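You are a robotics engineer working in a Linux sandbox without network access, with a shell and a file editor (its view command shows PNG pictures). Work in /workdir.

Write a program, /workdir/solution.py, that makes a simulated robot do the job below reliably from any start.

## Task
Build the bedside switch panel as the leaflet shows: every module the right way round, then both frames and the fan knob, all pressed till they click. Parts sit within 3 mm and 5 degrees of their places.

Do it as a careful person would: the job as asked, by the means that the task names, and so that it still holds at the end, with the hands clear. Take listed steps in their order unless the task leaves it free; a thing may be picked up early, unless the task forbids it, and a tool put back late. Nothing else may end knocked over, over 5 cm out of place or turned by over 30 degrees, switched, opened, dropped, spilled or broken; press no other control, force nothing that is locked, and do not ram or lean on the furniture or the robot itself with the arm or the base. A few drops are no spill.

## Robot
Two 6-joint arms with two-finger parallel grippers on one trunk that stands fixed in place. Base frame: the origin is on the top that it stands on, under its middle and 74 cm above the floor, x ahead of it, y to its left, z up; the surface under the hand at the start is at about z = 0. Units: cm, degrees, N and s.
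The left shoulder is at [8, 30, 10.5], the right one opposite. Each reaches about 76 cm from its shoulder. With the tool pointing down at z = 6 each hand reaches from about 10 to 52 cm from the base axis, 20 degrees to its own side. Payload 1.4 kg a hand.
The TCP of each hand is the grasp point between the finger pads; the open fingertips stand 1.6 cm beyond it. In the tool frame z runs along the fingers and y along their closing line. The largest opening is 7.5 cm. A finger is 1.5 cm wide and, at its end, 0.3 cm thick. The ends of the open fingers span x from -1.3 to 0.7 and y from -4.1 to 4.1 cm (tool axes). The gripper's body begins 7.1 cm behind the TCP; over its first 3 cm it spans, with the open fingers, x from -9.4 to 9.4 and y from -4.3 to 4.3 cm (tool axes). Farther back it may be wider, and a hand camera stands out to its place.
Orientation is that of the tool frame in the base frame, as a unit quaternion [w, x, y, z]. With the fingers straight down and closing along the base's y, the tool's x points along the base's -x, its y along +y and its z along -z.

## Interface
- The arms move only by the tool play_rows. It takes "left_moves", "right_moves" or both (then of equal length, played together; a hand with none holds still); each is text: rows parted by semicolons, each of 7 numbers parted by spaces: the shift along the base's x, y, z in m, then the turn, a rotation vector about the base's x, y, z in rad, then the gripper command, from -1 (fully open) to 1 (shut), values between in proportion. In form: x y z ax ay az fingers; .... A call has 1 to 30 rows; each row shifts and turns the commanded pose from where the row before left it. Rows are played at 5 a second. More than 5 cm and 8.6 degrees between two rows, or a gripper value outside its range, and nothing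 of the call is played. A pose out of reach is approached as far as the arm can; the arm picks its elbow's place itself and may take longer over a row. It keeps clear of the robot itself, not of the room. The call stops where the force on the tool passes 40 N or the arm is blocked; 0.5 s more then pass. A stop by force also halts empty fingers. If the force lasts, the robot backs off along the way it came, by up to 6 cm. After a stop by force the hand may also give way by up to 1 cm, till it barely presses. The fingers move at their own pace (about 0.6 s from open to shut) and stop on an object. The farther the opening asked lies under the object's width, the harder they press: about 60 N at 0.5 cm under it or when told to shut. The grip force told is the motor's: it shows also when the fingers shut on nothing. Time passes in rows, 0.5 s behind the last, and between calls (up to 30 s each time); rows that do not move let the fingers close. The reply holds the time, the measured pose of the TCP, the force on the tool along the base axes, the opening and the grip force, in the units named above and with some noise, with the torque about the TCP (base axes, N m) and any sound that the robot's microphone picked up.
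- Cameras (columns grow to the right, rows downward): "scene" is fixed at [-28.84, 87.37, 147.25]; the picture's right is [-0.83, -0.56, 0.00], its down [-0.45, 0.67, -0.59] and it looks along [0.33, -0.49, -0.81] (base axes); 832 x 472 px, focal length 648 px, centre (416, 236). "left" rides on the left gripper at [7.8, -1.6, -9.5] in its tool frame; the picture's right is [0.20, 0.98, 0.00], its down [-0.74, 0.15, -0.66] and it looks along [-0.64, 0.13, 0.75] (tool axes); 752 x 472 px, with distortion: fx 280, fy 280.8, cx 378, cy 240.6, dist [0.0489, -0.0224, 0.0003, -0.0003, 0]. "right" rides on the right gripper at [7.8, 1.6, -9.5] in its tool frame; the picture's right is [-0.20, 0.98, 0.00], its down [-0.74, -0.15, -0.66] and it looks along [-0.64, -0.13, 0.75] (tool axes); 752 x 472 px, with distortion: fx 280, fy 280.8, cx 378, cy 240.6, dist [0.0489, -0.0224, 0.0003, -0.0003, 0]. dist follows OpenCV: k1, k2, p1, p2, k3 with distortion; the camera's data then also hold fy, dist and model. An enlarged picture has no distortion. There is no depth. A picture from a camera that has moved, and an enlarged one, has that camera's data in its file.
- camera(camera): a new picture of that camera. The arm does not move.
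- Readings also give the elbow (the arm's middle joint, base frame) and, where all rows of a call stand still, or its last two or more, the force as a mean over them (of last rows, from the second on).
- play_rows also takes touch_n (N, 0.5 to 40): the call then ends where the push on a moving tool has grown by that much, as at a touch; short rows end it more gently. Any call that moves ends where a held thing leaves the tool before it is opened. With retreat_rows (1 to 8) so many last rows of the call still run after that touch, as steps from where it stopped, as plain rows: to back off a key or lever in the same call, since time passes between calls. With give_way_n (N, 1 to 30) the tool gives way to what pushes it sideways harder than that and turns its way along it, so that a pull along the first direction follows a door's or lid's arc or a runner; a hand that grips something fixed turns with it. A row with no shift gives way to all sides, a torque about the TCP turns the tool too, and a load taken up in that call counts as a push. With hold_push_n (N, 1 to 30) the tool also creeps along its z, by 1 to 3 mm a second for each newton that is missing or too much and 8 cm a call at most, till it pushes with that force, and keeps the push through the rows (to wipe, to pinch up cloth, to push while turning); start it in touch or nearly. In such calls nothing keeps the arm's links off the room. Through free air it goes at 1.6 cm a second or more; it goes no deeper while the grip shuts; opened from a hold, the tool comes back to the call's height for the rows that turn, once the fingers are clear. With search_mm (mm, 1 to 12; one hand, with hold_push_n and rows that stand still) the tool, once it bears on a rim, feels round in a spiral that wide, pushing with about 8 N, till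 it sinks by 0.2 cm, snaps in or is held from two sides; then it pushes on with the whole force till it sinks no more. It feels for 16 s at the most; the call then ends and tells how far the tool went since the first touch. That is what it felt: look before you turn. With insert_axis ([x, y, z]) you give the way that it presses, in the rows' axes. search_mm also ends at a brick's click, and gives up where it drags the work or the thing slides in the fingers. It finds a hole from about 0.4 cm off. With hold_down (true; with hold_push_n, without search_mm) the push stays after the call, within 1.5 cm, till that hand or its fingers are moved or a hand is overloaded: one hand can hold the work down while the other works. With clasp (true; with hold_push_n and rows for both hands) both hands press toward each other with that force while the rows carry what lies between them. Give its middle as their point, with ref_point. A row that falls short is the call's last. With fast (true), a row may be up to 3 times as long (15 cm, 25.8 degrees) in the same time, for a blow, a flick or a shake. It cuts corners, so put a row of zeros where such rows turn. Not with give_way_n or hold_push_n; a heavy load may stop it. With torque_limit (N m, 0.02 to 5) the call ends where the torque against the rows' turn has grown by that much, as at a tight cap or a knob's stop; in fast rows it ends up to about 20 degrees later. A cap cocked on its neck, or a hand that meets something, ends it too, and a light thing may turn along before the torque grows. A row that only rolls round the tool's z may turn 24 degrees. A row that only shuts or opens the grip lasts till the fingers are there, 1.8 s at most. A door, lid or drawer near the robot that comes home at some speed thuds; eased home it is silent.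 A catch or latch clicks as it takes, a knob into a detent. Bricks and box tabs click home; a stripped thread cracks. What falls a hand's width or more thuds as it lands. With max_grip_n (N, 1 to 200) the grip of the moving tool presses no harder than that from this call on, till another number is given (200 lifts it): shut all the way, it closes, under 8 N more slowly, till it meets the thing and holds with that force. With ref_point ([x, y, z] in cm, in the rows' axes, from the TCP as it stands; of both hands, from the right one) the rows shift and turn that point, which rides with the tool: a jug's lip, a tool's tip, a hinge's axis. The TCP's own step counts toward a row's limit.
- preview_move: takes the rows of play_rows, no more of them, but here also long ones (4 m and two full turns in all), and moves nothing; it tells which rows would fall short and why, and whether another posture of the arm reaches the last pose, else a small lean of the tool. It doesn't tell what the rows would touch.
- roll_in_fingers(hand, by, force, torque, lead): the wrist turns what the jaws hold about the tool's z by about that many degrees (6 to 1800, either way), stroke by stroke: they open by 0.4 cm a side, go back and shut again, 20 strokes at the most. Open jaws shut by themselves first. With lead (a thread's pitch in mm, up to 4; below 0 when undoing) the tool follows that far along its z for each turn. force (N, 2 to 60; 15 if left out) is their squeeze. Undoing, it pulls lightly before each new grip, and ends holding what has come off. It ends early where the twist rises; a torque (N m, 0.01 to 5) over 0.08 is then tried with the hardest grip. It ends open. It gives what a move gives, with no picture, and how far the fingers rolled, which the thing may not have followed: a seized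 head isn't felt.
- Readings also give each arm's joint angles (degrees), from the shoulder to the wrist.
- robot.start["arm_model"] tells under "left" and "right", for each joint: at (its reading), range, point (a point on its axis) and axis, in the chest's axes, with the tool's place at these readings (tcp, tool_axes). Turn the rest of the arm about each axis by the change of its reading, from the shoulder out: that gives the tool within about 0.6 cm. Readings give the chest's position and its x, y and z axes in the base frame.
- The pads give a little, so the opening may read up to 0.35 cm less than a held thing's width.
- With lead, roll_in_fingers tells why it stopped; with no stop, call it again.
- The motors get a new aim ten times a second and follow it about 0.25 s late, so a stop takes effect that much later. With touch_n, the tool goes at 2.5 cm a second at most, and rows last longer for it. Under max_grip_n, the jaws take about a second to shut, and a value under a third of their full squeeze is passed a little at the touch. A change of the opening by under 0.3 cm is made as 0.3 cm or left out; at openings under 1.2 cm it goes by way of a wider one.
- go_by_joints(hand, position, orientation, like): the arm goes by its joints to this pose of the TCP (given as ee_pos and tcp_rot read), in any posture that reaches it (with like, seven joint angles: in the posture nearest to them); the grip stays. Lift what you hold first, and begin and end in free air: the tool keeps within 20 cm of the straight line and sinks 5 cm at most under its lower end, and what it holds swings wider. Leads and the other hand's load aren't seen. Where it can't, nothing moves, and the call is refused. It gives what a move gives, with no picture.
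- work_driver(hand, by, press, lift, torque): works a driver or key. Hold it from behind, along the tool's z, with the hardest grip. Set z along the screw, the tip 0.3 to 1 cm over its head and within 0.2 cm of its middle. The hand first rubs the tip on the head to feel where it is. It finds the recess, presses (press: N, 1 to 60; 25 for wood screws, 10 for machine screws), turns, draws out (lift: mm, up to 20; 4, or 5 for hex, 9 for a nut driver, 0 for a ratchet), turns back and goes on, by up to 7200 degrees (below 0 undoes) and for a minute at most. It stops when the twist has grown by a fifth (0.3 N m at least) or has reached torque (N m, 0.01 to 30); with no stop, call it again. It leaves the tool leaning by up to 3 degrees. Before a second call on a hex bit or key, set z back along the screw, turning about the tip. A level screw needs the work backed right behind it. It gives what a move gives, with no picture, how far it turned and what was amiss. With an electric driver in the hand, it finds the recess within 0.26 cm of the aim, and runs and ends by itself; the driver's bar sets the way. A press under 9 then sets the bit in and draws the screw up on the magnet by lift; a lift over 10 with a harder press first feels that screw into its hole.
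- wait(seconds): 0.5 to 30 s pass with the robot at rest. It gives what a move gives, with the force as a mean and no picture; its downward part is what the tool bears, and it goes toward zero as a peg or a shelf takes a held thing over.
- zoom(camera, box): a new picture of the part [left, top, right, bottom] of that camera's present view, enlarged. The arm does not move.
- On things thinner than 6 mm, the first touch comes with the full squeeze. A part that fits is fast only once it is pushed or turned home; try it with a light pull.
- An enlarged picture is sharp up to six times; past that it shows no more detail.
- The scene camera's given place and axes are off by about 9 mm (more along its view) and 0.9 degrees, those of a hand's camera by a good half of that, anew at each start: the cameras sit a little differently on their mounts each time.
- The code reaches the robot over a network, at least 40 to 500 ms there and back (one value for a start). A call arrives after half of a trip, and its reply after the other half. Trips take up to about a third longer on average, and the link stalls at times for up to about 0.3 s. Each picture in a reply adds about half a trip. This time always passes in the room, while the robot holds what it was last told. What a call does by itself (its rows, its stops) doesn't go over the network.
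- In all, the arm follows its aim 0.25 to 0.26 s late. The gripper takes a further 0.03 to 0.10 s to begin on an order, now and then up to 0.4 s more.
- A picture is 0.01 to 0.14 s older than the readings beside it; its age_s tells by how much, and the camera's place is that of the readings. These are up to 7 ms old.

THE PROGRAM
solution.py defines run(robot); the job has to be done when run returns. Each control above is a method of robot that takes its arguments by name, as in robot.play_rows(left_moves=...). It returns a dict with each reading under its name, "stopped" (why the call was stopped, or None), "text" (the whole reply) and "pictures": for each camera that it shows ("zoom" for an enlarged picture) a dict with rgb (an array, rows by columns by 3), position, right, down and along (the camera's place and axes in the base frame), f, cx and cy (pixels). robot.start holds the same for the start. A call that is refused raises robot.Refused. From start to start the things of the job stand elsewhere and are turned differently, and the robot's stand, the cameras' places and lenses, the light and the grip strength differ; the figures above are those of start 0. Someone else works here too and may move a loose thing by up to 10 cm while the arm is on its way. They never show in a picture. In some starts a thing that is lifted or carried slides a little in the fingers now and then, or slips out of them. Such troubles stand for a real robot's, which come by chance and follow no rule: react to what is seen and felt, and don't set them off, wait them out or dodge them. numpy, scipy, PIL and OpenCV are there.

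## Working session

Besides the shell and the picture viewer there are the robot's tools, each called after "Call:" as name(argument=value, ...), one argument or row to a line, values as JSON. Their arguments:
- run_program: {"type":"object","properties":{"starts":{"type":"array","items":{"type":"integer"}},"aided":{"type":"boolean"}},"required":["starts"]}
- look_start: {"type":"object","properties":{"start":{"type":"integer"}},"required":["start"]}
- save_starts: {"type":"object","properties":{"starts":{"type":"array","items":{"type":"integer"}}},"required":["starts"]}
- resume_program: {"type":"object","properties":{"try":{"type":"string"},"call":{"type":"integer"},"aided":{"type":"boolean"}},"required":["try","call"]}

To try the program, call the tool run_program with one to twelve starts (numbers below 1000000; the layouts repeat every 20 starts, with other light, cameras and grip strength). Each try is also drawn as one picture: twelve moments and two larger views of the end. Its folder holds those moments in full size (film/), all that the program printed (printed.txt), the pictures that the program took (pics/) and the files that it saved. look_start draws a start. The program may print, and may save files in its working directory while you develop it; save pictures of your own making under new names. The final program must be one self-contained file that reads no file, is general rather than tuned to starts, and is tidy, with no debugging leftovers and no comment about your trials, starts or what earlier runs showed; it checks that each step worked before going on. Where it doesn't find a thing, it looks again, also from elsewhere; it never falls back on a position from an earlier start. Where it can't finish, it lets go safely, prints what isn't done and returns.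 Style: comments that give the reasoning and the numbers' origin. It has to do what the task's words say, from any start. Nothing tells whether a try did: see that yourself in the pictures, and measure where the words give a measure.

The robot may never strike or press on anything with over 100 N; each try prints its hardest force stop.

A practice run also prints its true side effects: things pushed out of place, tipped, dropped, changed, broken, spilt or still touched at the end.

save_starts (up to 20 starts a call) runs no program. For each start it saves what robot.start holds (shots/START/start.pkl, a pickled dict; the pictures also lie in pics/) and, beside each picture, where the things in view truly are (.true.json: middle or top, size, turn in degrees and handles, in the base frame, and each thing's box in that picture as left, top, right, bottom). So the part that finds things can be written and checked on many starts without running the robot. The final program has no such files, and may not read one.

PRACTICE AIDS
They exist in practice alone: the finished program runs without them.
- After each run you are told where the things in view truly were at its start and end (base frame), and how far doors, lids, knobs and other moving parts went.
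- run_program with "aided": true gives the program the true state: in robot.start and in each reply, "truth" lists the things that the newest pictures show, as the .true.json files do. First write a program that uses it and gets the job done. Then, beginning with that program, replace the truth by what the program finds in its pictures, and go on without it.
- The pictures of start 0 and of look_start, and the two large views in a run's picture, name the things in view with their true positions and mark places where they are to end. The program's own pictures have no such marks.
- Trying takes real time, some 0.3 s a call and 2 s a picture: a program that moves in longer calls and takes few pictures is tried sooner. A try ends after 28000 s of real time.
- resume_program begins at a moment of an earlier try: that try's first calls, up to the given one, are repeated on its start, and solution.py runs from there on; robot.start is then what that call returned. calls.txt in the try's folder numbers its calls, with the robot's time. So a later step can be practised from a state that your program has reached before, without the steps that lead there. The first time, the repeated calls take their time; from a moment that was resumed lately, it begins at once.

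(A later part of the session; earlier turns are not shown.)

```bash
cd /workdir; ls; wc -l src/*.py dev/*.py; cat mk.sh
```

```text
dev
mk.sh
pics
runs
shots
solution.py
src
src_013
start0
tile.py
tmp
   149 src/p1_geometry.py
   140 src/p2_models.py
   208 src/p3_vision.py
   197 src/p4_calib.py
   218 src/p5_parts.py
   307 src/p6_motion.py
   150 src/p7_plan.py
   366 src/p8_job.py
    55 dev/hooks.py
    33 dev/rec.py
    10 dev/resume.py
   168 dev/x1.py
    26 dev/x2.py
    37 dev/x3.py
  2064 total
#!/bin/bash
# dev build: mk.sh [extra dev files]
cd /workdir; cat src/p[1-8]*.py dev/rec.py dev/hooks.py "$@" > solution.py && python3 -c "import solution"
```

```bash
cd /workdir; cat src/p1*.py src/p2*.py
```

```text
import itertools

import cv2
import numpy as np
from scipy import fft, ndimage
from scipy.optimize import least_squares
from scipy.spatial.transform import Rotation

cv2.setNumThreads(1)

# ---------------------------------------------------------------- poses
# A pose is a 4 x 4 matrix, in cm. Most helpers also take stacks of poses.

X, Y, Z = range(3)
UP = np.array([0.0, 0.0, 1.0])


def spin(axis, degrees):
    """The turn about one coordinate axis."""
    angle = np.radians(degrees)
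    i, j = (axis + 1) % 3, (axis + 2) % 3
    T = np.zeros(np.shape(angle) + (4, 4))
    T[..., axis, axis] = T[..., 3, 3] = 1
    T[..., i, i] = T[..., j, j] = np.cos(angle)
    T[..., j, i] = np.sin(angle)
    T[..., i, j] = -np.sin(angle)
    return T


def shift(x=0.0, y=0.0, z=0.0):
    T = np.zeros(np.broadcast(x, y, z).shape + (4, 4)) + np.eye(4)
    T[..., X, 3], T[..., Y, 3], T[..., Z, 3] = x, y, z
    return T


def pose(rotation, position):
    T = np.eye(4)
    T[:3, :3], T[:3, 3] = rotation, position
    return T


def inv(T):
    return np.linalg.inv(T)


def apply(T, points):
    """Points (n x 3) carried by a pose or by each of a stack of poses."""
    return points @ np.swapaxes(T[..., :3, :3], -1, -2) + T[..., None, :3, 3]


def nudge(x):
    """The pose that six numbers stand for: a shift in cm and a rotation vector in degrees."""
    return pose(Rotation.from_rotvec(x[3:], degrees=True).as_matrix(), x[:3])


def gap(A, B):
    """The six numbers that lead from A to B, in A's axes."""
    D = inv(A) @ B
    return np.concatenate([D[..., :3, 3], Rotation.from_matrix(D[..., :3, :3]).as_rotvec(degrees=True)], -1)


def apart(A, B):
    """The distance (cm) and the angle (degrees) between two poses."""
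    x = gap(A, B)
    return np.linalg.norm(x[..., :3], axis=-1), np.linalg.norm(x[..., 3:], axis=-1)


def wrap(degrees):
    return (degrees + 180.0) % 360.0 - 180.0


def heading(vector):
    return np.degrees(np.arctan2(vector[..., Y], vector[..., X]))


def tool_pose(position, yaw, lean=0.0):
    """Fingers down. At yaw 0 the camera is on the robot's side; a lean over 0 lowers the camera."""
    return shift(*position) @ spin(Z, yaw) @ spin(Y, 180.0 - lean)


# ---------------------------------------------------------------- the arms
# Link lengths and ranges are those of robot.start["arm_model"], with the joints counted from the
# posture in which the upper arm stands upright and the rest points ahead.

SIDE = {"left": 1.0, "right": -1.0}
SHOULDER, UPPER_ARM, FOREARM, WRIST, HAND = 2.0, 26.4, (24.5, 6.0), 7.4, (4.4, 0.0, 16.63)
LOWEST = np.array([-148.0, -88.0, -62.0, -88.0, -88.0, -118.0])  # the elbow kept 14 degrees bent
HIGHEST = np.array([148.0, 118.0, 85.0, 88.0, 88.0, 118.0])
STIFFNESS = np.array([80.0, 80.0, 80.0, 10.0, 10.0, 10.0])  # N m a radian, measured by pressing on the panel


def arm_root(hand):
    return np.array([6.0, 30.0 * SIDE[hand], 10.5])


def links(hand, q):
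    """The poses of shoulder, elbow, the two wrist joints and the tool at the joint angles q."""
    shoulder = shift(*arm_root(hand)) @ spin(Z, q[..., 0]) @ shift(SHOULDER) @ spin(Y, q[..., 1])
    elbow = shoulder @ shift(z=UPPER_ARM) @ spin(Y, q[..., 2])
    pitch = elbow @ shift(FOREARM[0], 0, FOREARM[1]) @ spin(Y, q[..., 3])
    roll = pitch @ shift(WRIST) @ spin(Z, q[..., 4]) @ spin(X, q[..., 5]) @ spin(Y, 90.0)
    return shoulder, elbow, pitch, roll, roll @ shift(*HAND)


def forward(hand, q):
    return links(hand, q)[-1]


def inverse(hand, T):
    """The joint angles for a tool pose, elbow up. Out of reach, the elbow comes out of its range."""
    wrist = T[..., :3, 3] - T[..., :3, :3] @ HAND - arm_root(hand)
    swing = heading(wrist)
    M = spin(Z, -swing) @ T @ spin(Y, -90.0)
    pitch = np.arctan2(-M[..., 2, 0], M[..., 0, 0])
    out = np.hypot(wrist[..., X], wrist[..., Y]) - SHOULDER - WRIST * np.cos(pitch)
    up = wrist[..., Z] + WRIST * np.sin(pitch)
    reach, forearm = np.hypot(out, up), np.hypot(*FOREARM)

    def corner(a, b, opposite):
        return np.arccos(np.clip((a ** 2 + b ** 2 - opposite ** 2) / (2 * a * b), -1, 1))

    upper = np.arctan2(out, up) - corner(UPPER_ARM, reach, forearm)
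    elbow = np.pi - corner(UPPER_ARM, forearm, reach) - np.arctan2(*FOREARM)
    rest = [upper, elbow, pitch - upper - elbow, np.arcsin(np.clip(M[..., 1, 0], -1, 1)),
            np.arctan2(-M[..., 1, 2], M[..., 1, 1])]
    return wrap(np.stack([swing, *np.degrees(rest)], -1))


def leeway(q):
    """How many degrees the joint nearest to its limit has left."""
    return np.minimum(q - LOWEST, HIGHEST - q).min(-1)


def give(hand, q, force):
    """How many degrees each joint's aim has to lie off for the tool to exert a force (N)."""
    moved = (forward(hand, q + 0.01 * np.eye(6)) - forward(hand, q))[:, :3, 3] / 100  # metres
    return np.degrees(moved @ force / np.radians(0.01) / STIFFNESS)


def weight_torques(hand, q):
    """The torque (N m) of the arm's weight about each joint, from rough link masses."""
    shoulder, elbow, pitch, roll, tool = links(hand, q)
    at = [T[..., :3, 3] for T in (shoulder, elbow, pitch, roll)]
    masses = [(1.5, (at[0] + at[1]) / 2), (1.0, (at[1] + at[2]) / 2), (0.5, (at[2] + at[3]) / 2),
              (0.4, at[3]), (0.7, at[3] + roll[..., :3, :3] @ [0.5, 0.0, 8.0])]
    axes = [shoulder[..., :3, Y]] * 3 + [pitch[..., :3, Z], tool[..., :3, Z]]
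    torques = [sum(0.0981 * kg * (np.cross(UP, centre - point) * axis).sum(-1) for kg, centre in masses[joint:])
               for joint, (point, axis) in enumerate(zip(at + at[3:], axes))]
    return np.stack([0 * torques[0], *torques], -1)


# ---------------------------------------------------------------- shapes of the things
# Sizes in cm, measured by fitting these shapes to close pictures. Every shape has its origin in
# the middle of its top face, z out of that face and y the way its mark has to point.

class Shape:
    """Boxes (for hiding and for clearance) and edges (for fitting to pictures).

    An edge is its two ends and the outward normals of the two faces that meet in it. It shows where
    one of these faces does; a rounded edge shows only as an outline, where just one of them does.
    """

    def __init__(self, boxes, edges, spacing, rounded=()):
        self.boxes = np.array(boxes, float)
        self.edges = np.array(list(edges) + list(rounded), float)
        self.corners = np.array([corner for box in self.boxes for corner in itertools.product(*box.T)])
        self.middle = (self.corners.min(0) + self.corners.max(0)) / 2
        self.radius = np.linalg.norm(self.corners - self.middle, axis=1).max()
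        self.spacing = spacing
        run = self.edges[:, 1] - self.edges[:, 0]
        length = np.linalg.norm(run, axis=1)
        counts = np.maximum(1, np.round(length / spacing)).astype(int)
        index = np.repeat(np.arange(len(counts)), counts)
        part = np.concatenate([(np.arange(count) + 0.5) / count for count in counts])
        self.points = self.edges[index, 0] + part[:, None] * run[index]
        self.along = (run / length[:, None])[index]
        self.normals = self.edges[index, 2:]
        self.rounded = index >= len(edges)


def box(width, length, low, high, x=0.0, y=0.0):
    return [(x - width / 2, y - length / 2, low), (x + width / 2, y + length / 2, high)]


def box_edges(corners, inward=False):
    corners, axes, edges = np.array(corners), np.eye(3), []
    for k, a, b in itertools.product(range(3), (0, 1), (0, 1)):
        i, j = (k + 1) % 3, (k + 2) % 3
        ends = [end[k] * axes[k] + corners[a, i] * axes[i] + corners[b, j] * axes[j] for end in corners]
        normals = np.array([(2 * a - 1) * axes[i], (2 * b - 1) * axes[j]])
        edges.append([*ends, *(normals * [-1, -1, 1] if inward else normals)])
    return edges


def line_loop(points, z):
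    """The outline of something drawn on a face that looks up."""
    points = [(x, y, z) for x, y in points]
    return [[a, b, UP, UP] for a, b in zip(points, points[1:] + points[:1])]


def rectangle(width, length, z, x=0.0, y=0.0):
    return line_loop([(x + i * width / 2, y + j * length / 2) for i, j in ((-1, -1), (1, -1), (1, 1), (-1, 1))], z)


def top_and_sides(edges, z):
    """Leaves out the edges that lie at height z, where one box sits against another."""
    return [edge for edge in edges if not edge[0][Z] == edge[1][Z] == z]


def module_shape(width, body_width, shaft=0.0):
    cap, body = box(width, CAP_LENGTH, -CAP_HEIGHT, 0), box(body_width, BODY_LENGTH, -MODULE_HEIGHT, -CAP_HEIGHT)
    edges = box_edges(cap) + top_and_sides(box_edges(body), -CAP_HEIGHT)
    return Shape([cap, body] + [box(0.6, 0.6, 0, shaft)] * (shaft > 0), edges, 0.35)


def frame_shape():
    (width, length), (inner_width, inner_length) = FRAME_OUTER, FRAME_INNER
    bars = [box(width, (length - inner_length) / 2, -FRAME_HEIGHT, 0, y=side * (length + inner_length) / 4)
            for side in (-1, 1)]
    bars += [box((width - inner_width) / 2, length, -FRAME_HEIGHT, 0, x=side * (width + inner_width) / 4)
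             for side in (-1, 1)]
    edges = box_edges(box(width, length, -FRAME_HEIGHT, 0))
    edges += box_edges(box(inner_width, inner_length, -FRAME_HEIGHT, 0), inward=True)
    return Shape(bars, edges, 0.6)


def knob_shape():
    ring = spin(Z, np.arange(24) * 15.0)[:, :3, X]
    rims, sides = [], []
    for before, here, after in zip(np.roll(ring, 1, 0), ring, np.roll(ring, -1, 0)):
        top, foot = KNOB_RADIUS * np.array([here, after]), KNOB_RADIUS * np.array([here, after]) - KNOB_HEIGHT * UP
        rims += [[*top, here + after, UP], [*foot, here + after, -UP]]
        sides.append([top[0], foot[0], before + here, here + after])
    slabs = [box(2 * KNOB_RADIUS * np.cos(a), 2 * KNOB_RADIUS * np.sin(a), -KNOB_HEIGHT, 0)
             for a in np.radians([20, 45, 70])]
    return Shape(slabs, rims, 0.35, sides)


def panel_shape(fitted=()):
    """The panel with its arrow and slots, and with the parts (shape and seat) that are in it so far."""
    boxes = [box(20.0, 19.0, -PANEL_TOP, 0)]
    edges = top_and_sides(box_edges(boxes[0]), -PANEL_TOP) + line_loop([(-1.15, -7.7), (0, -9.2), (1.15, -7.7)], 0)
    for _, u, v, ways in SLOTS:
        edges += rectangle(ways * PITCH - WALL, SLOT_LENGTH, RIM, u * PITCH, v * ROW)
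    for shape, seat in fitted:
        boxes += list(shape.boxes + seat[:3, 3])
        edges += [edge + np.outer([1, 1, 0, 0], seat[:3, 3]) for edge in shape.edges if not edge[:2, Z].any()]
    return Shape(boxes, edges, 0.5)


def board_shape():
    """A board with the two rests of its frame; its y points away from the robot."""
    plate = box(22.0, 26.0, -BOARD_TOP, 0)
    return Shape([plate] + [box(0.8, 7.2, 0, REST_TOP - BOARD_TOP, x, 8.5) for x in (-4.5, 4.5)], box_edges(plate), 1.0)


CAP_LENGTH, CAP_HEIGHT, BODY_LENGTH, MODULE_HEIGHT = 4.47, 1.04, 3.75, 3.24
FRAME_OUTER, FRAME_INNER, FRAME_HEIGHT = (15.6, 5.8), (13.47, 4.71), 0.93
KNOB_RADIUS, KNOB_HEIGHT = 1.4, 1.8
PANEL_TOP, RIM, PITCH, ROW, WALL, SLOT_LENGTH = 4.0, 0.2, 2.225, 4.3, 0.24, 3.93
BOARD_TOP, REST_TOP = 0.8, 1.6
LYING, ON_END = 86.0, 81.0  # how far a module on its side or end is turned, its cap being wider than its body

# The leaflet's steps 2 to 5, in their order. With the panel's arrow towards the reader: the kind,
# its place from left to right in pitches, its row (1 is the far one) and how many ways it takes.
# Within a step they are taken so that none has to go in between two others.
SLOTS = [("regulator", 0.0, 1, 2), ("lamp", -1.5, 1, 1), ("lamp", -2.5, 1, 1),
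         ("privacy", 1.5, 1, 1), ("lamp", 2.5, 1, 1),
         ("blank", -0.5, -1, 1), ("service", -1.5, -1, 1), ("charger", -2.5, -1, 1),
         ("lamp", 0.5, -1, 1), ("socket", 2.0, -1, 2)]

SINGLE, SOCKET, REGULATOR = module_shape(2.13, 1.82), module_shape(4.34, 4.03), module_shape(4.34, 4.03, 1.1)
FRAME, KNOB, PANEL, BOARD = frame_shape(), knob_shape(), panel_shape(), board_shape()

# A finger's outline as its own camera sees it, traced in the pictures: up the outer front edge, over
# the tip and back along the inner rear edge. In the tool's axes, y counted from the finger's face.
FINGER_OUTLINE = np.array([(0.59, 2.35, -5.06), (0.59, 1.31, -2.56), (0.58, 0.73, -1.08), (0.58, 0.3, 1.45),
                           (0.57, 0.01, 1.53), (-0.61, -0.03, 1.44), (-2.97, 0.08, -1.1), (-5.98, 0.38, -3.7)])
FINGER_ROOT = np.array([(x, y, z) for x in (0.7, -9.5) for y in (0.3, 2.5) for z in (-5.3, -7.0)])
TIP, FULL_OPENING = 1.55, 7.5


def both_fingers(points, opening):
    return [(points + [0, opening / 2, 0]) * [1, side, 1] for side in (1, -1)]


OPEN_FINGERS = Shape([box(0, 0, 0, 0)], [[a, b, (1, 0, -1), (1, 0, -1)]
                                         for line in both_fingers(FINGER_OUTLINE, FULL_OPENING)
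                                         for a, b in zip(line, line[1:])], 0.25)
```

```bash
cd /workdir; cat src/p6*.py
```

```text
# ---------------------------------------------------------------- keeping clear of things

def hand_points(opening):
    """Points on the hand in the tool's axes: those near the fingertips, and the rest.

    The outline is measured in pictures that one hand took of the other.
    """
    def slices(depths, count):
        outer = np.interp(depths, FINGER_OUTLINE[:4, Z], FINGER_OUTLINE[:4, Y])
        rear = np.interp(depths, (-5.3, -4.3, -2.6, TIP), (-9.5, -6.5, -4.6, -0.6))
        points = [(x, y, z) for z, thick, back in zip(depths, outer, rear)
                  for x in np.linspace(back, 0.6, count) for y in (0, thick)]
        return np.concatenate(both_fingers(np.array(points), opening))

    across = np.linspace(-4.3, 4.3, 7)
    rail = [(x, y, -6.3) for x in np.linspace(-9.6, 0.7, 6) for y in across] + [(-9.6, y, -8.8) for y in across]
    motor = [(x, 0, z) for x in (-7.2, -1.6) for z in (-11, -13.5, -16)]
    camera = [(x, y, z) for x, z in ((8.9, -9.3), (10.2, -10.9), (8.2, -12.6)) for y in (-2.9, -1.6, -0.3)]
    return slices([TIP, 0.9, 0.2, -0.5, -1.2, -1.9], 3), np.r_[slices([-3.0, -4.3, -5.3], 5), rail, motor], np.array(camera)


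def room_from_robot(hand, q):
    """How far the hand stays out of the zones that the robot keeps it from, at joint angles as read.

    The zones are capsules (two ends and a radius) fitted to what preview_move refuses, with a cm to spare.
    """
    shoulder, elbow, pitch, roll, tool = (T.astype(np.float32) for T in links(hand, q))
    body = np.concatenate(both_fingers(np.array([(0, 0, TIP), (-4.6, 0.6, -2.6), (-9.6, 1.3, -6.3), (-4.5, 1.3, -6.3),
                                                 (0.7, 1.3, -6.3), (-9.6, -2.0, -7.5)]), 6.0))
    camera = hand_points(0)[2][1::3] * [1, SIDE[hand], 1]
    points = np.concatenate([apply(tool, np.r_[body, camera].astype(np.float32)),
                             np.stack([pitch, roll], -3)[..., :3, 3]], -2)
    slim = np.r_[np.zeros(len(body)), np.full(len(camera), 2.4), 0, 0]
    capsules = [(shoulder[..., None, :3, 3], elbow[..., None, :3, 3], 7.6), ((-3.6, 0, 0), (-3.6, 0, 60), 11.5)]
    capsules += [((6, y, 0), (6, y, 10.5), 8.0) for y in (30, -30)] + [((6, y - 7, 0), (6, y + 7, 0), 8.0) for y in (30, -30)]
    room = np.inf
    for a, b, radius in capsules:
        offset, axis = points - np.float32(a), np.float32(b) - np.float32(a)
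        along = np.clip((offset * axis).sum(-1) / (axis ** 2).sum(-1), 0, 1)[..., None]
        room = np.minimum(room, (np.linalg.norm(offset - along * axis, axis=-1) + slim).min(-1) - radius)
    return room


class Ground:
    """How high everything on the table stands, as maps that are grown by three margins."""

    CELL, CORNER, SIZE = 0.2, np.array([-15.0, -66.0]), (450, 660)
    # Beside and above things: for the fingertips, which go by a close look; for the rest of the hand;
    # and for the wrist and forearm, which are taken as points on their axes.
    MARGINS = ((0.2, 0.1), (0.6, 0.5), (4.6, 4.6))

    def __init__(self, things):
        x, y = np.indices(self.SIZE) * self.CELL + self.CORNER[:, None, None]
        heights = np.zeros(self.SIZE, np.float32)
        # The robot's own mast and arm bases, as the scene camera shows them.
        heights[(abs(x - 6) < 4) & (abs(abs(y) - 30) < 10.5)] = 1
        heights[np.hypot(x - 6, abs(y) - 30) < 6] = 13
        heights[np.hypot(x + 3.6, y) < 7] = 60
        boards = [thing.middle for thing in things if thing.shape is BOARD]
        # The leaflet stands behind the boards and leans away at 54 degrees; a wall runs along their right.
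        foot = min((middle[X] for middle in boards), default=24.0) + 14.5
        heights = np.maximum(heights, 1.4 * (x - foot), dtype=np.float32)
        heights[y < min((middle[Y] for middle in boards), default=-15.0) - 36] = 60
        for thing in things:
            for corners in apply(thing.T, thing.shape.corners).reshape(-1, 8, 3):
                cover = np.zeros(self.SIZE, np.uint8)
                cv2.fillConvexPoly(cover, cv2.convexHull(np.stack(self.cells(corners)[::-1], 1)), 1)
                heights[cover > 0] = np.maximum(heights[cover > 0], corners[:, Z].max())
        self.heights = heights
        self.maps = [cv2.dilate(heights, cv2.getStructuringElement(cv2.MORPH_ELLIPSE, (2 * round(beside / self.CELL) + 1,) * 2))
                     + above for beside, above in self.MARGINS]

    def cells(self, points):
        return tuple(np.clip((points[..., k] - self.CORNER[k]) / self.CELL + 0.5, 0, self.SIZE[k] - 1).astype(np.int32)
                     for k in (X, Y))

    def room(self, points, margin):
        """How far the lowest of the points stays over the map, for each set of points."""
        return (points[..., Z] - self.maps[margin][self.cells(points)]).min(-1)

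    def room_for_hand(self, hand, T, opening):
        tips, body, camera = hand_points(opening)
        body = np.r_[body, camera * [1, SIDE[hand], 1]]
        _, elbow, pitch, roll, _ = (link[..., :3, 3] for link in links(hand, inverse(hand, T)))
        arm = np.stack([elbow, (elbow + pitch) / 2, pitch, (pitch + roll) / 2, roll], -2)
        T = T.astype(np.float32)
        tips, body = apply(T, tips.astype(np.float32)), apply(T, body.astype(np.float32))
        across = (body[..., Y] * SIDE[hand]).min(-1) + 25  # beyond that the other arm waits
        return np.min([self.room(tips, 0), self.room(body, 1), self.room(arm, 2), across], axis=0)


# ---------------------------------------------------------------- moving an arm

class Link:
    """The robot, its latest readings, and the sounds heard so far."""

    def __init__(self, robot):
        self.robot, self.reading, self.sounds = robot, robot.start, ""

    def play(self, hand, rows, **options):
        """Plays rows in as many calls as they take. Tells why it was stopped, if it was."""
        for first in range(0, len(rows), 30):
            text = "; ".join(" ".join(f"{value:.5f}" for value in row) for row in rows[first:first + 30])
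            self.reading = self.robot.play_rows(**{hand + "_moves": text}, **options)
            self.sounds += str(self.reading.get("heard") or "")
            if self.reading["stopped"]:
                break
        return self.reading["stopped"]

    def latched(self):
        """Whether a latch took since the sounds were last cleared, and has not let go again."""
        return max(self.sounds.rfind("snap"), self.sounds.rfind("click")) > self.sounds.rfind("pop")


class Arm:
    """One arm, moved in true poses of its tool."""

    TOUCH = 10  # N; the joints' friction alone changes the force read by up to about 8

    def __init__(self, link, hand):
        self.link, self.hand = link, hand
        self.grip, self.barred = -1.0, []
        self.part, self.hold, self.width = None, None, None  # what it holds, its pose from the tool, its width
        told = View(link.reading["pictures"][hand], hand, FULL_OPENING).told
        self.calibration = Calibration(hand, self.read, inv(self.read) @ told)

    def reading(self, name):
        return self.link.reading[f"{self.hand}_{name}"]

    @property
    def read(self):
        w, *xyz = self.reading("tcp_rot")
        return pose(Rotation.from_quat([*xyz, w]).as_matrix(), self.reading("ee_pos"))

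    @property
    def T(self):
        return self.calibration.true(self.read)

    @property
    def opening(self):
        return self.reading("grip_width")

    @property
    def holds(self):
        """Whether the fingers are as far apart as the part is wide; the pads give up to 0.35 cm."""
        return self.part is not None and -0.45 < self.opening - self.width < 0.3

    def set_opening(self, opening):
        """From the next rows on; 0 shuts the fingers with their whole force."""
        self.grip = 1 - 2 * min(opening, FULL_OPENING) / FULL_OPENING

    def rows(self, stops, step=4.5, aim=None):
        """Rows that lead by the joints through the stops (joint angles).

        Unless the present aim is given they count from the reading, so what the arm trails by stays as it is.
        """
        stops = np.array([inverse(self.hand, self.read) if aim is None else aim, *stops])
        fine = np.concatenate([np.linspace(a, b, int(4 * abs(b - a).max()) + 2) for a, b in zip(stops, stops[1:])])
        distance, angle = apart(forward(self.hand, fine[:-1]), forward(self.hand, fine[1:]))
        progress = np.r_[0, np.cumsum(np.maximum(distance / step, angle / 8.0))]  # under 8.6 degrees a row
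        marks = np.linspace(0, progress[-1], int(progress[-1]) + 2)
        poses = forward(self.hand, np.stack([np.interp(marks, progress, joint) for joint in fine.T], -1))
        turns = Rotation.from_matrix(poses[1:, :3, :3] @ np.swapaxes(poses[:-1, :3, :3], 1, 2)).as_rotvec()
        return [[*(way / 100), *turn, self.grip] for way, turn in zip(np.diff(poses[:, :3, 3], axis=0), turns)]

    def still(self, count):
        return [[0.0] * 6 + [self.grip]] * count

    def play(self, rows, **options):
        return self.link.play(self.hand, rows, **options)

    def line(self, *goals, step=2.5):
        """Rows for straight lines through true poses."""
        stops = []
        for A, B in zip((self.T, *goals), goals):
            way = gap(A, B)
            stops += [A @ nudge(way * part) for part in np.linspace(0, 1, int(np.linalg.norm(way[:3])) + 2)[1:]]
        return self.rows(np.clip(self.calibration.joints(np.array(stops)), LOWEST, HIGHEST), step)

    def route(self, goal, ground):
        """Stops that lead to a true pose, the shoulder or the elbow lifting the hand over things on its way."""
        ends = self.calibration.joints(np.array([self.T, goal]))
        opening = max(self.opening, FULL_OPENING * (1 - self.grip) / 2)
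        lifts = [(0, 0), (3, 0), (6, 0), (0, 8), (10, 0), (16, 0), (0, 18), (14, 14)]
        best = np.inf, None
        for pair in sorted(itertools.product(lifts, repeat=2), key=np.sum):
            lifted = np.clip(ends - np.pad(pair, ((0, 0), (1, 3))), LOWEST, HIGHEST)
            q = np.r_[np.linspace(*lifted, 30), np.linspace(ends, lifted, 4)[1:3].reshape(-1, 6)]
            T = self.calibration.true(forward(self.hand, q))
            room = np.minimum(ground.room_for_hand(self.hand, T, opening), room_from_robot(self.hand, q) + 0.5)
            if self.part:
                room = np.minimum(room, ground.room(apply(T @ self.hold, self.part.shape.points), 1))
            lack = np.square(np.maximum(0.5 - room, 0)).sum()  # the arm cuts corners by about 0.5 cm
            best = min(best, (lack, [*lifted, ends[1]]), key=lambda option: option[0])
            if lack == 0:
                break
        return np.clip(best[1], LOWEST, HIGHEST)

    def travel(self, goal, ground):
        """Goes to a true pose. Tells whether it got there."""
        for _ in range(2):
            before = inverse(self.hand, self.read)
            stops = self.route(goal, ground)
            if self.play(self.rows(stops)):
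                # It goes back a little of the way that it came, so as not to start from against something.
                here = inverse(self.hand, self.read)
                back = (before if abs(here - before).max() < abs(stops[0] - before).max() + 1 else stops[0]) - here
                self.play(self.rows([here + back * min(1, 12 / (abs(back).max() + 1e-6))]))
                break
            distance, angle = apart(self.T, goal)
            if distance < 0.8 and angle < 4:
                return True
        self.bar(goal)
        return False

    def bar(self, T):
        """Notes a true pose that did not work out, so that the next plan tries another."""
        self.barred.append(self.calibration.rough_joints(T))

    def rise(self, height, pause=0):
        """Goes straight up, after some rows for the fingers. An aim that lay too deep takes a second go."""
        goal = shift(z=height) @ self.T
        self.play(self.still(pause) + self.line(goal))
        for _ in range(2):
            if goal[Z, 3] - self.T[Z, 3] > 0.6:
                self.play(self.line(goal))

    def lower(self, goal):
        """Feels its way down to a true pose, and rests there without pressing. Gives the height still left."""
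        for _ in range(4):
            before = self.T[Z, 3]
            stopped = self.play(self.line(goal, step=0.5), touch_n=self.TOUCH)
            left = self.T[Z, 3] - goal[Z, 3]
            if not stopped and left > 0.4:  # it bears on something, too lightly for a stop
                self.play([[0, 0, (left - 0.2) / 100, 0, 0, 0, self.grip]])
            # Friction may pass for a touch; what stops the tool twice at one height is real.
            if not stopped or left < 0.6 or before - self.T[Z, 3] < 0.2:
                break
        return left

    def downward(self):
        """Straight down, in the axes that the robot takes for true."""
        return self.read[:3, :3] @ self.T[:3, :3].T @ -UP

    def press(self, goal, entry, aside):
        """Brings a part down from just over its entry, and presses it ever harder till its latch takes.

        The joints are springs, so a force is set by how far each joint's aim lies off. Aimed like that the
        tool stays straight; simply aimed deeper it would tip, and lever the part out of its latch.
        """
        def height():
            return self.T[Z, 3] - goal[Z, 3]

        def push(offset, force):
            nonlocal aim
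            if aim is not None:
                q = self.calibration.joints(shift(*offset) @ goal)
                q += give(self.hand, q, force * self.downward())
                aim = None if self.play(self.rows([q], 0.6, aim)) else q  # a stop eases off by itself

        aim = inverse(self.hand, self.read)
        if height() > entry - 0.7:
            push((entry - 1.1) * UP, 0)
        if height() < entry - 0.45:  # it is not on the rim
            # Caps stand closer together than their bodies fit the slots, so a cap keeps to the free side.
            push(0.15 * aside - 0.2 * UP, 0)
            for force in range(8, 33, 4):
                before, was_latched = height(), self.link.latched()
                push(0.1 * aside + before * UP, force)
                # Modules snap in at 9 to 15 N. Short of its seat, more force would not help a part.
                stuck = force >= 16 and height() > 0.45 and before - height() < 0.15
                if stuck or self.link.latched() and (force >= 16 or not was_latched) or not self.holds:
                    break
        # A latch lets go if the part is lifted by 0.15 cm, so some of the push stays till the fingers open.
        push(height() * UP, 2.5 * self.link.latched())
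        return height()

    def regrip(self, higher):
        """Takes a part that stands in its seat anew, a little higher up."""
        place = self.T @ self.hold
        self.set_opening(self.width + 0.6)
        self.play(self.still(2) + self.line(shift(z=higher) @ self.T))
        self.set_opening(0)
        self.play(self.still(2))
        self.hold = inv(self.T) @ place

    def feel_for_hole(self):
        """Lets the robot search round the spot. Tells whether the part sank or caught."""
        return bool(self.play(self.still(5), hold_push_n=10, search_mm=4, insert_axis=self.downward().tolist()))

    def look(self):
        """The whole picture of the hand's camera, as it comes."""
        return View(self.link.robot.camera(camera=self.hand)["pictures"][self.hand], self.hand, self.opening)

    def look_at(self, points):
        """A calibrated picture, enlarged as far as keeps the points in it."""
        wide = View(self.link.robot.start["pictures"][self.hand], self.hand, self.opening)
        wide.T = self.T @ self.calibration.seat
        pixels, full = wide.project(points), np.array(wide.rgb.shape[1::-1])
        low, high = np.clip([pixels.min(0), pixels.max(0)], 0, full)
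        size = full * np.clip(((high - low) / full).max(), 0.3, 1.0)
        corner = np.clip((low + high - size) / 2, 0, full - size)
        frame = [int(value) for value in (*corner, *(corner + size))]
        picture = self.link.robot.zoom(camera=self.hand, box=frame)["pictures"]["zoom"]
        return self.calibration.prepare(View(picture, self.hand, self.opening))
```

```bash
cd /workdir; cat src/p7*.py
```

```text
# ---------------------------------------------------------------- choosing grasps
# Half of the modules lie on their sides, and neither hand reaches every slot or turns every way. So
# a part may have to be put down and taken anew on its way; the planner finds the cheapest such chain.

PLAY = 1.1  # how much wider than a part the fingers open round it
HOVER = 4.3  # from here a module's foot clears its neighbours' caps by a centimetre


class Grasps:
    """Ways to hold a shape: poses of the tool in its axes, with their widths and costs.

    `last` marks those with which the part can be put in: by its ends, as the row has no room beside it.
    """

    def __init__(self, entries):
        self.poses, self.width, self.cost, self.last = map(np.array, zip(*entries))


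def grasps_of(shape, all_ways):
    """Grasps at every lean round the closing lines that suit a shape; with `all_ways` also awkward ones."""
    width, length, _ = np.ptp(shape.corners, axis=0)
    cap = (0, 0, -0.5)
    if shape is KNOB:
        lines = [(spin(Z, yaw), (0, 0, -0.8), 2 * KNOB_RADIUS, 0, True) for yaw in range(0, 180, 15)]
    elif shape is FRAME:
        lines = [(np.eye(4), (0, 0, -0.2), length, 0, True)]
    else:
        lines = [(np.eye(4), cap, length, 0, True)]
        if all_ways or shape is not SINGLE:
            lines.append((spin(Z, 90), cap, width, 0.3, False))
        if all_ways and shape is not REGULATOR:
            lines.append((spin(X, 90), (0, 0, -MODULE_HEIGHT / 2), MODULE_HEIGHT, 0.5, False))
    entries = []
    for (axes, centre, across, cost, last), lean, flip in itertools.product(lines, np.arange(-180, 180, 5.0), (0, 180)):
        # From above the pads end short of a cap's lower edge, to stay clear of the panel; from the side they go deeper.
        past = 0.25 + 0.35 * np.sin(np.radians(lean)) ** 2 if abs(lean) <= 130 else 0.15
        grasp = shift(*centre) @ axes @ spin(Y, 180 - lean) @ spin(Z, flip) @ shift(z=past - TIP)
        entries.append((grasp, across, cost, last and abs(lean) <= 45))
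    return Grasps(entries)


def grasp_costs(arm, ground, places, grasps, spare):
    """What it costs to hold a part at each place with each grasp; endless where the arm can't.

    `spare` is how many degrees every joint must have left.
    """
    costs = np.full((len(places), len(grasps.poses)), np.inf)
    sink = places[:, Z] @ grasps.poses[:, :, Z].T
    level = places[:, Z] @ grasps.poses[:, :, Y].T
    away = np.hypot(*(places[:, :2, 3] - arm_root(arm.hand)[:2]).T)[:, None]
    i, j = np.nonzero((sink < -0.5) & (abs(level) < 0.55) & (away > 8) & (away < 64))
    T = places[i] @ grasps.poses[j]
    q = arm.calibration.rough_joints(T)
    reached = leeway(q) > spare
    i, j, T, q = (part[reached] for part in (i, j, T, q))
    both = np.array([q, arm.calibration.rough_joints(shift(z=HOVER) @ T)])
    left = (leeway(both) + [[0], [1]]).min(0)
    for barred in arm.barred:
        left[(abs(both - barred).max(-1) < 7).any(0)] = 0
    room = np.full(len(T), -1.0)
    for width in np.unique(grasps.width):
        index = np.flatnonzero((grasps.width[j] == width) & (left > spare))
        for chunk in np.array_split(index, len(index) // 3000 + 1):
            room[chunk] = ground.room_for_hand(arm.hand, T[chunk], width + PLAY)
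            chunk = chunk[room[chunk] > 0]
            room[chunk] = np.minimum(room[chunk], room_from_robot(arm.hand, both[:, chunk]).min(0))
    lean = np.degrees(np.arccos(np.minimum(-sink[i, j], 1)))
    cost = grasps.cost[j] + (lean / 60) ** 2 + 0.5 * np.exp(-left / 4) + 0.4 * np.exp(-np.maximum(room, 0) / 0.3)
    costs[i, j] = np.where(room > 0, cost, np.inf)
    return costs


def free_spots(ground, shape):
    """Spots on the table and the boards where a shape has level room all round, some 5 cm apart."""
    reach = np.linalg.norm((shape.corners - shape.middle)[:, :2], axis=1).max() + 0.7
    disc = cv2.getStructuringElement(cv2.MORPH_ELLIPSE, (2 * round(reach / Ground.CELL) + 1,) * 2)
    flat = (cv2.dilate(ground.heights, disc) == cv2.erode(ground.heights, disc)) & (ground.heights < BOARD_TOP + 0.05)
    openness = ndimage.distance_transform_edt(ground.heights < BOARD_TOP + 0.05) * flat
    x, y = np.indices(Ground.SIZE) * Ground.CELL + Ground.CORNER[:, None, None]
    openness[(x < 5) | (abs(y) > 42)] = 0  # stay well in from the table's edges
    spots = []
    while openness.max() > 0:
        best = np.unravel_index(openness.argmax(), Ground.SIZE)
        spots.append((x[best], y[best], ground.heights[best]))
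        openness[np.hypot(x - x[best], y - y[best]) < 4] = 0
    return np.array(spots).reshape(-1, 3)


def free_places(ground, part):
    """Poses in which a part can be put down: upright, or on its side if it has to be turned over."""
    turns = [np.eye(4)]
    if part.T[Z, Z] < 0.5 and part.shape not in (FRAME, KNOB):
        turns += [spin(Y, LYING), spin(Y, -LYING)]
    yaws = spin(Z, np.arange(0, 360, 90.0 if part.shape is KNOB else 30.0))
    spots = shift(*free_spots(ground, part.shape).T)
    return (spots[:, None, None] @ yaws[:, None] @ [lay(part.shape, turn) for turn in turns]).reshape(-1, 4, 4)


class Step:
    """One pick and place: which arm, its grasp and that grasp's width, where to, and whether that is the goal."""

    def __init__(self, cost, arm, grasp, width, place, last):
        self.cost, self.arm, self.grasp, self.width, self.place, self.last = cost, arm, grasp, width, place, last


def plan(arms, ground, part, goals, all_ways=False):
    """The first step of the cheapest way to bring a part to one of the goals, or None."""
    grasps, goals = grasps_of(part.shape, all_ways), np.array(goals)

    def costs(places, spare):
        return np.concatenate([grasp_costs(arm, ground, places, grasps, spare) for arm in arms], axis=1)

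    def step(total, place, last):
        best = total.argmin()
        arm, grasp = divmod(best, len(grasps.poses))
        return Step(total[best], arms[arm], grasps.poses[grasp], grasps.width[grasp], place[best], last)

    take = costs(part.T[None], 2.0)[0]
    # Leaning counts the more where the part is pressed in.
    put = costs(goals, 3.0) * 4 + np.tile(np.where(grasps.last, 0, np.inf), len(arms))
    best = step(take + put.min(0), goals[put.argmin(0)], True)
    extra = 2.0  # the cost of putting a part down and taking it anew
    if best.cost > take.min() + put.min() + extra:
        places = free_places(ground, part)
        hold = costs(places, 5.0)
        detour = sum(np.linalg.norm(places[:, :3, 3] - end[:3, 3], axis=1) for end in (part.T, goals[0])) / 100
        onward = put.min(0)
        for _ in range(3):
            via = hold + ((hold + onward).min(1) + detour + extra)[:, None]
            onward = via.min(0)
            best = min(best, step(take + onward, places[via.argmin(0)], False), key=lambda option: option.cost)
    return best if np.isfinite(best.cost) else None


def plan_aside(arms, ground, part, grasps, held, away_from):
    """The cheapest step that puts a part down anywhere 9 cm or more from a point, or None."""
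    places = free_places(ground, part)
    places = places[np.linalg.norm(places[:, :3, 3] - away_from, axis=1) > 9]
    steps = []
    for arm in arms if len(places) else ():
        total = grasp_costs(arm, ground, places, grasps, 3.0) + (places[:, Z, Z] < 0.5)[:, None]
        total += np.linalg.norm(places[:, :3, 3] - part.middle, axis=1)[:, None] / 50
        if not held:
            total += grasp_costs(arm, ground, part.T[None], grasps, 2.0)
        place, grasp = np.unravel_index(total.argmin(), total.shape)
        if np.isfinite(total.min()):
            steps.append(Step(total.min(), arm, grasps.poses[grasp], grasps.width[grasp], places[place], False))
    return min(steps, key=lambda step: step.cost, default=None)
```

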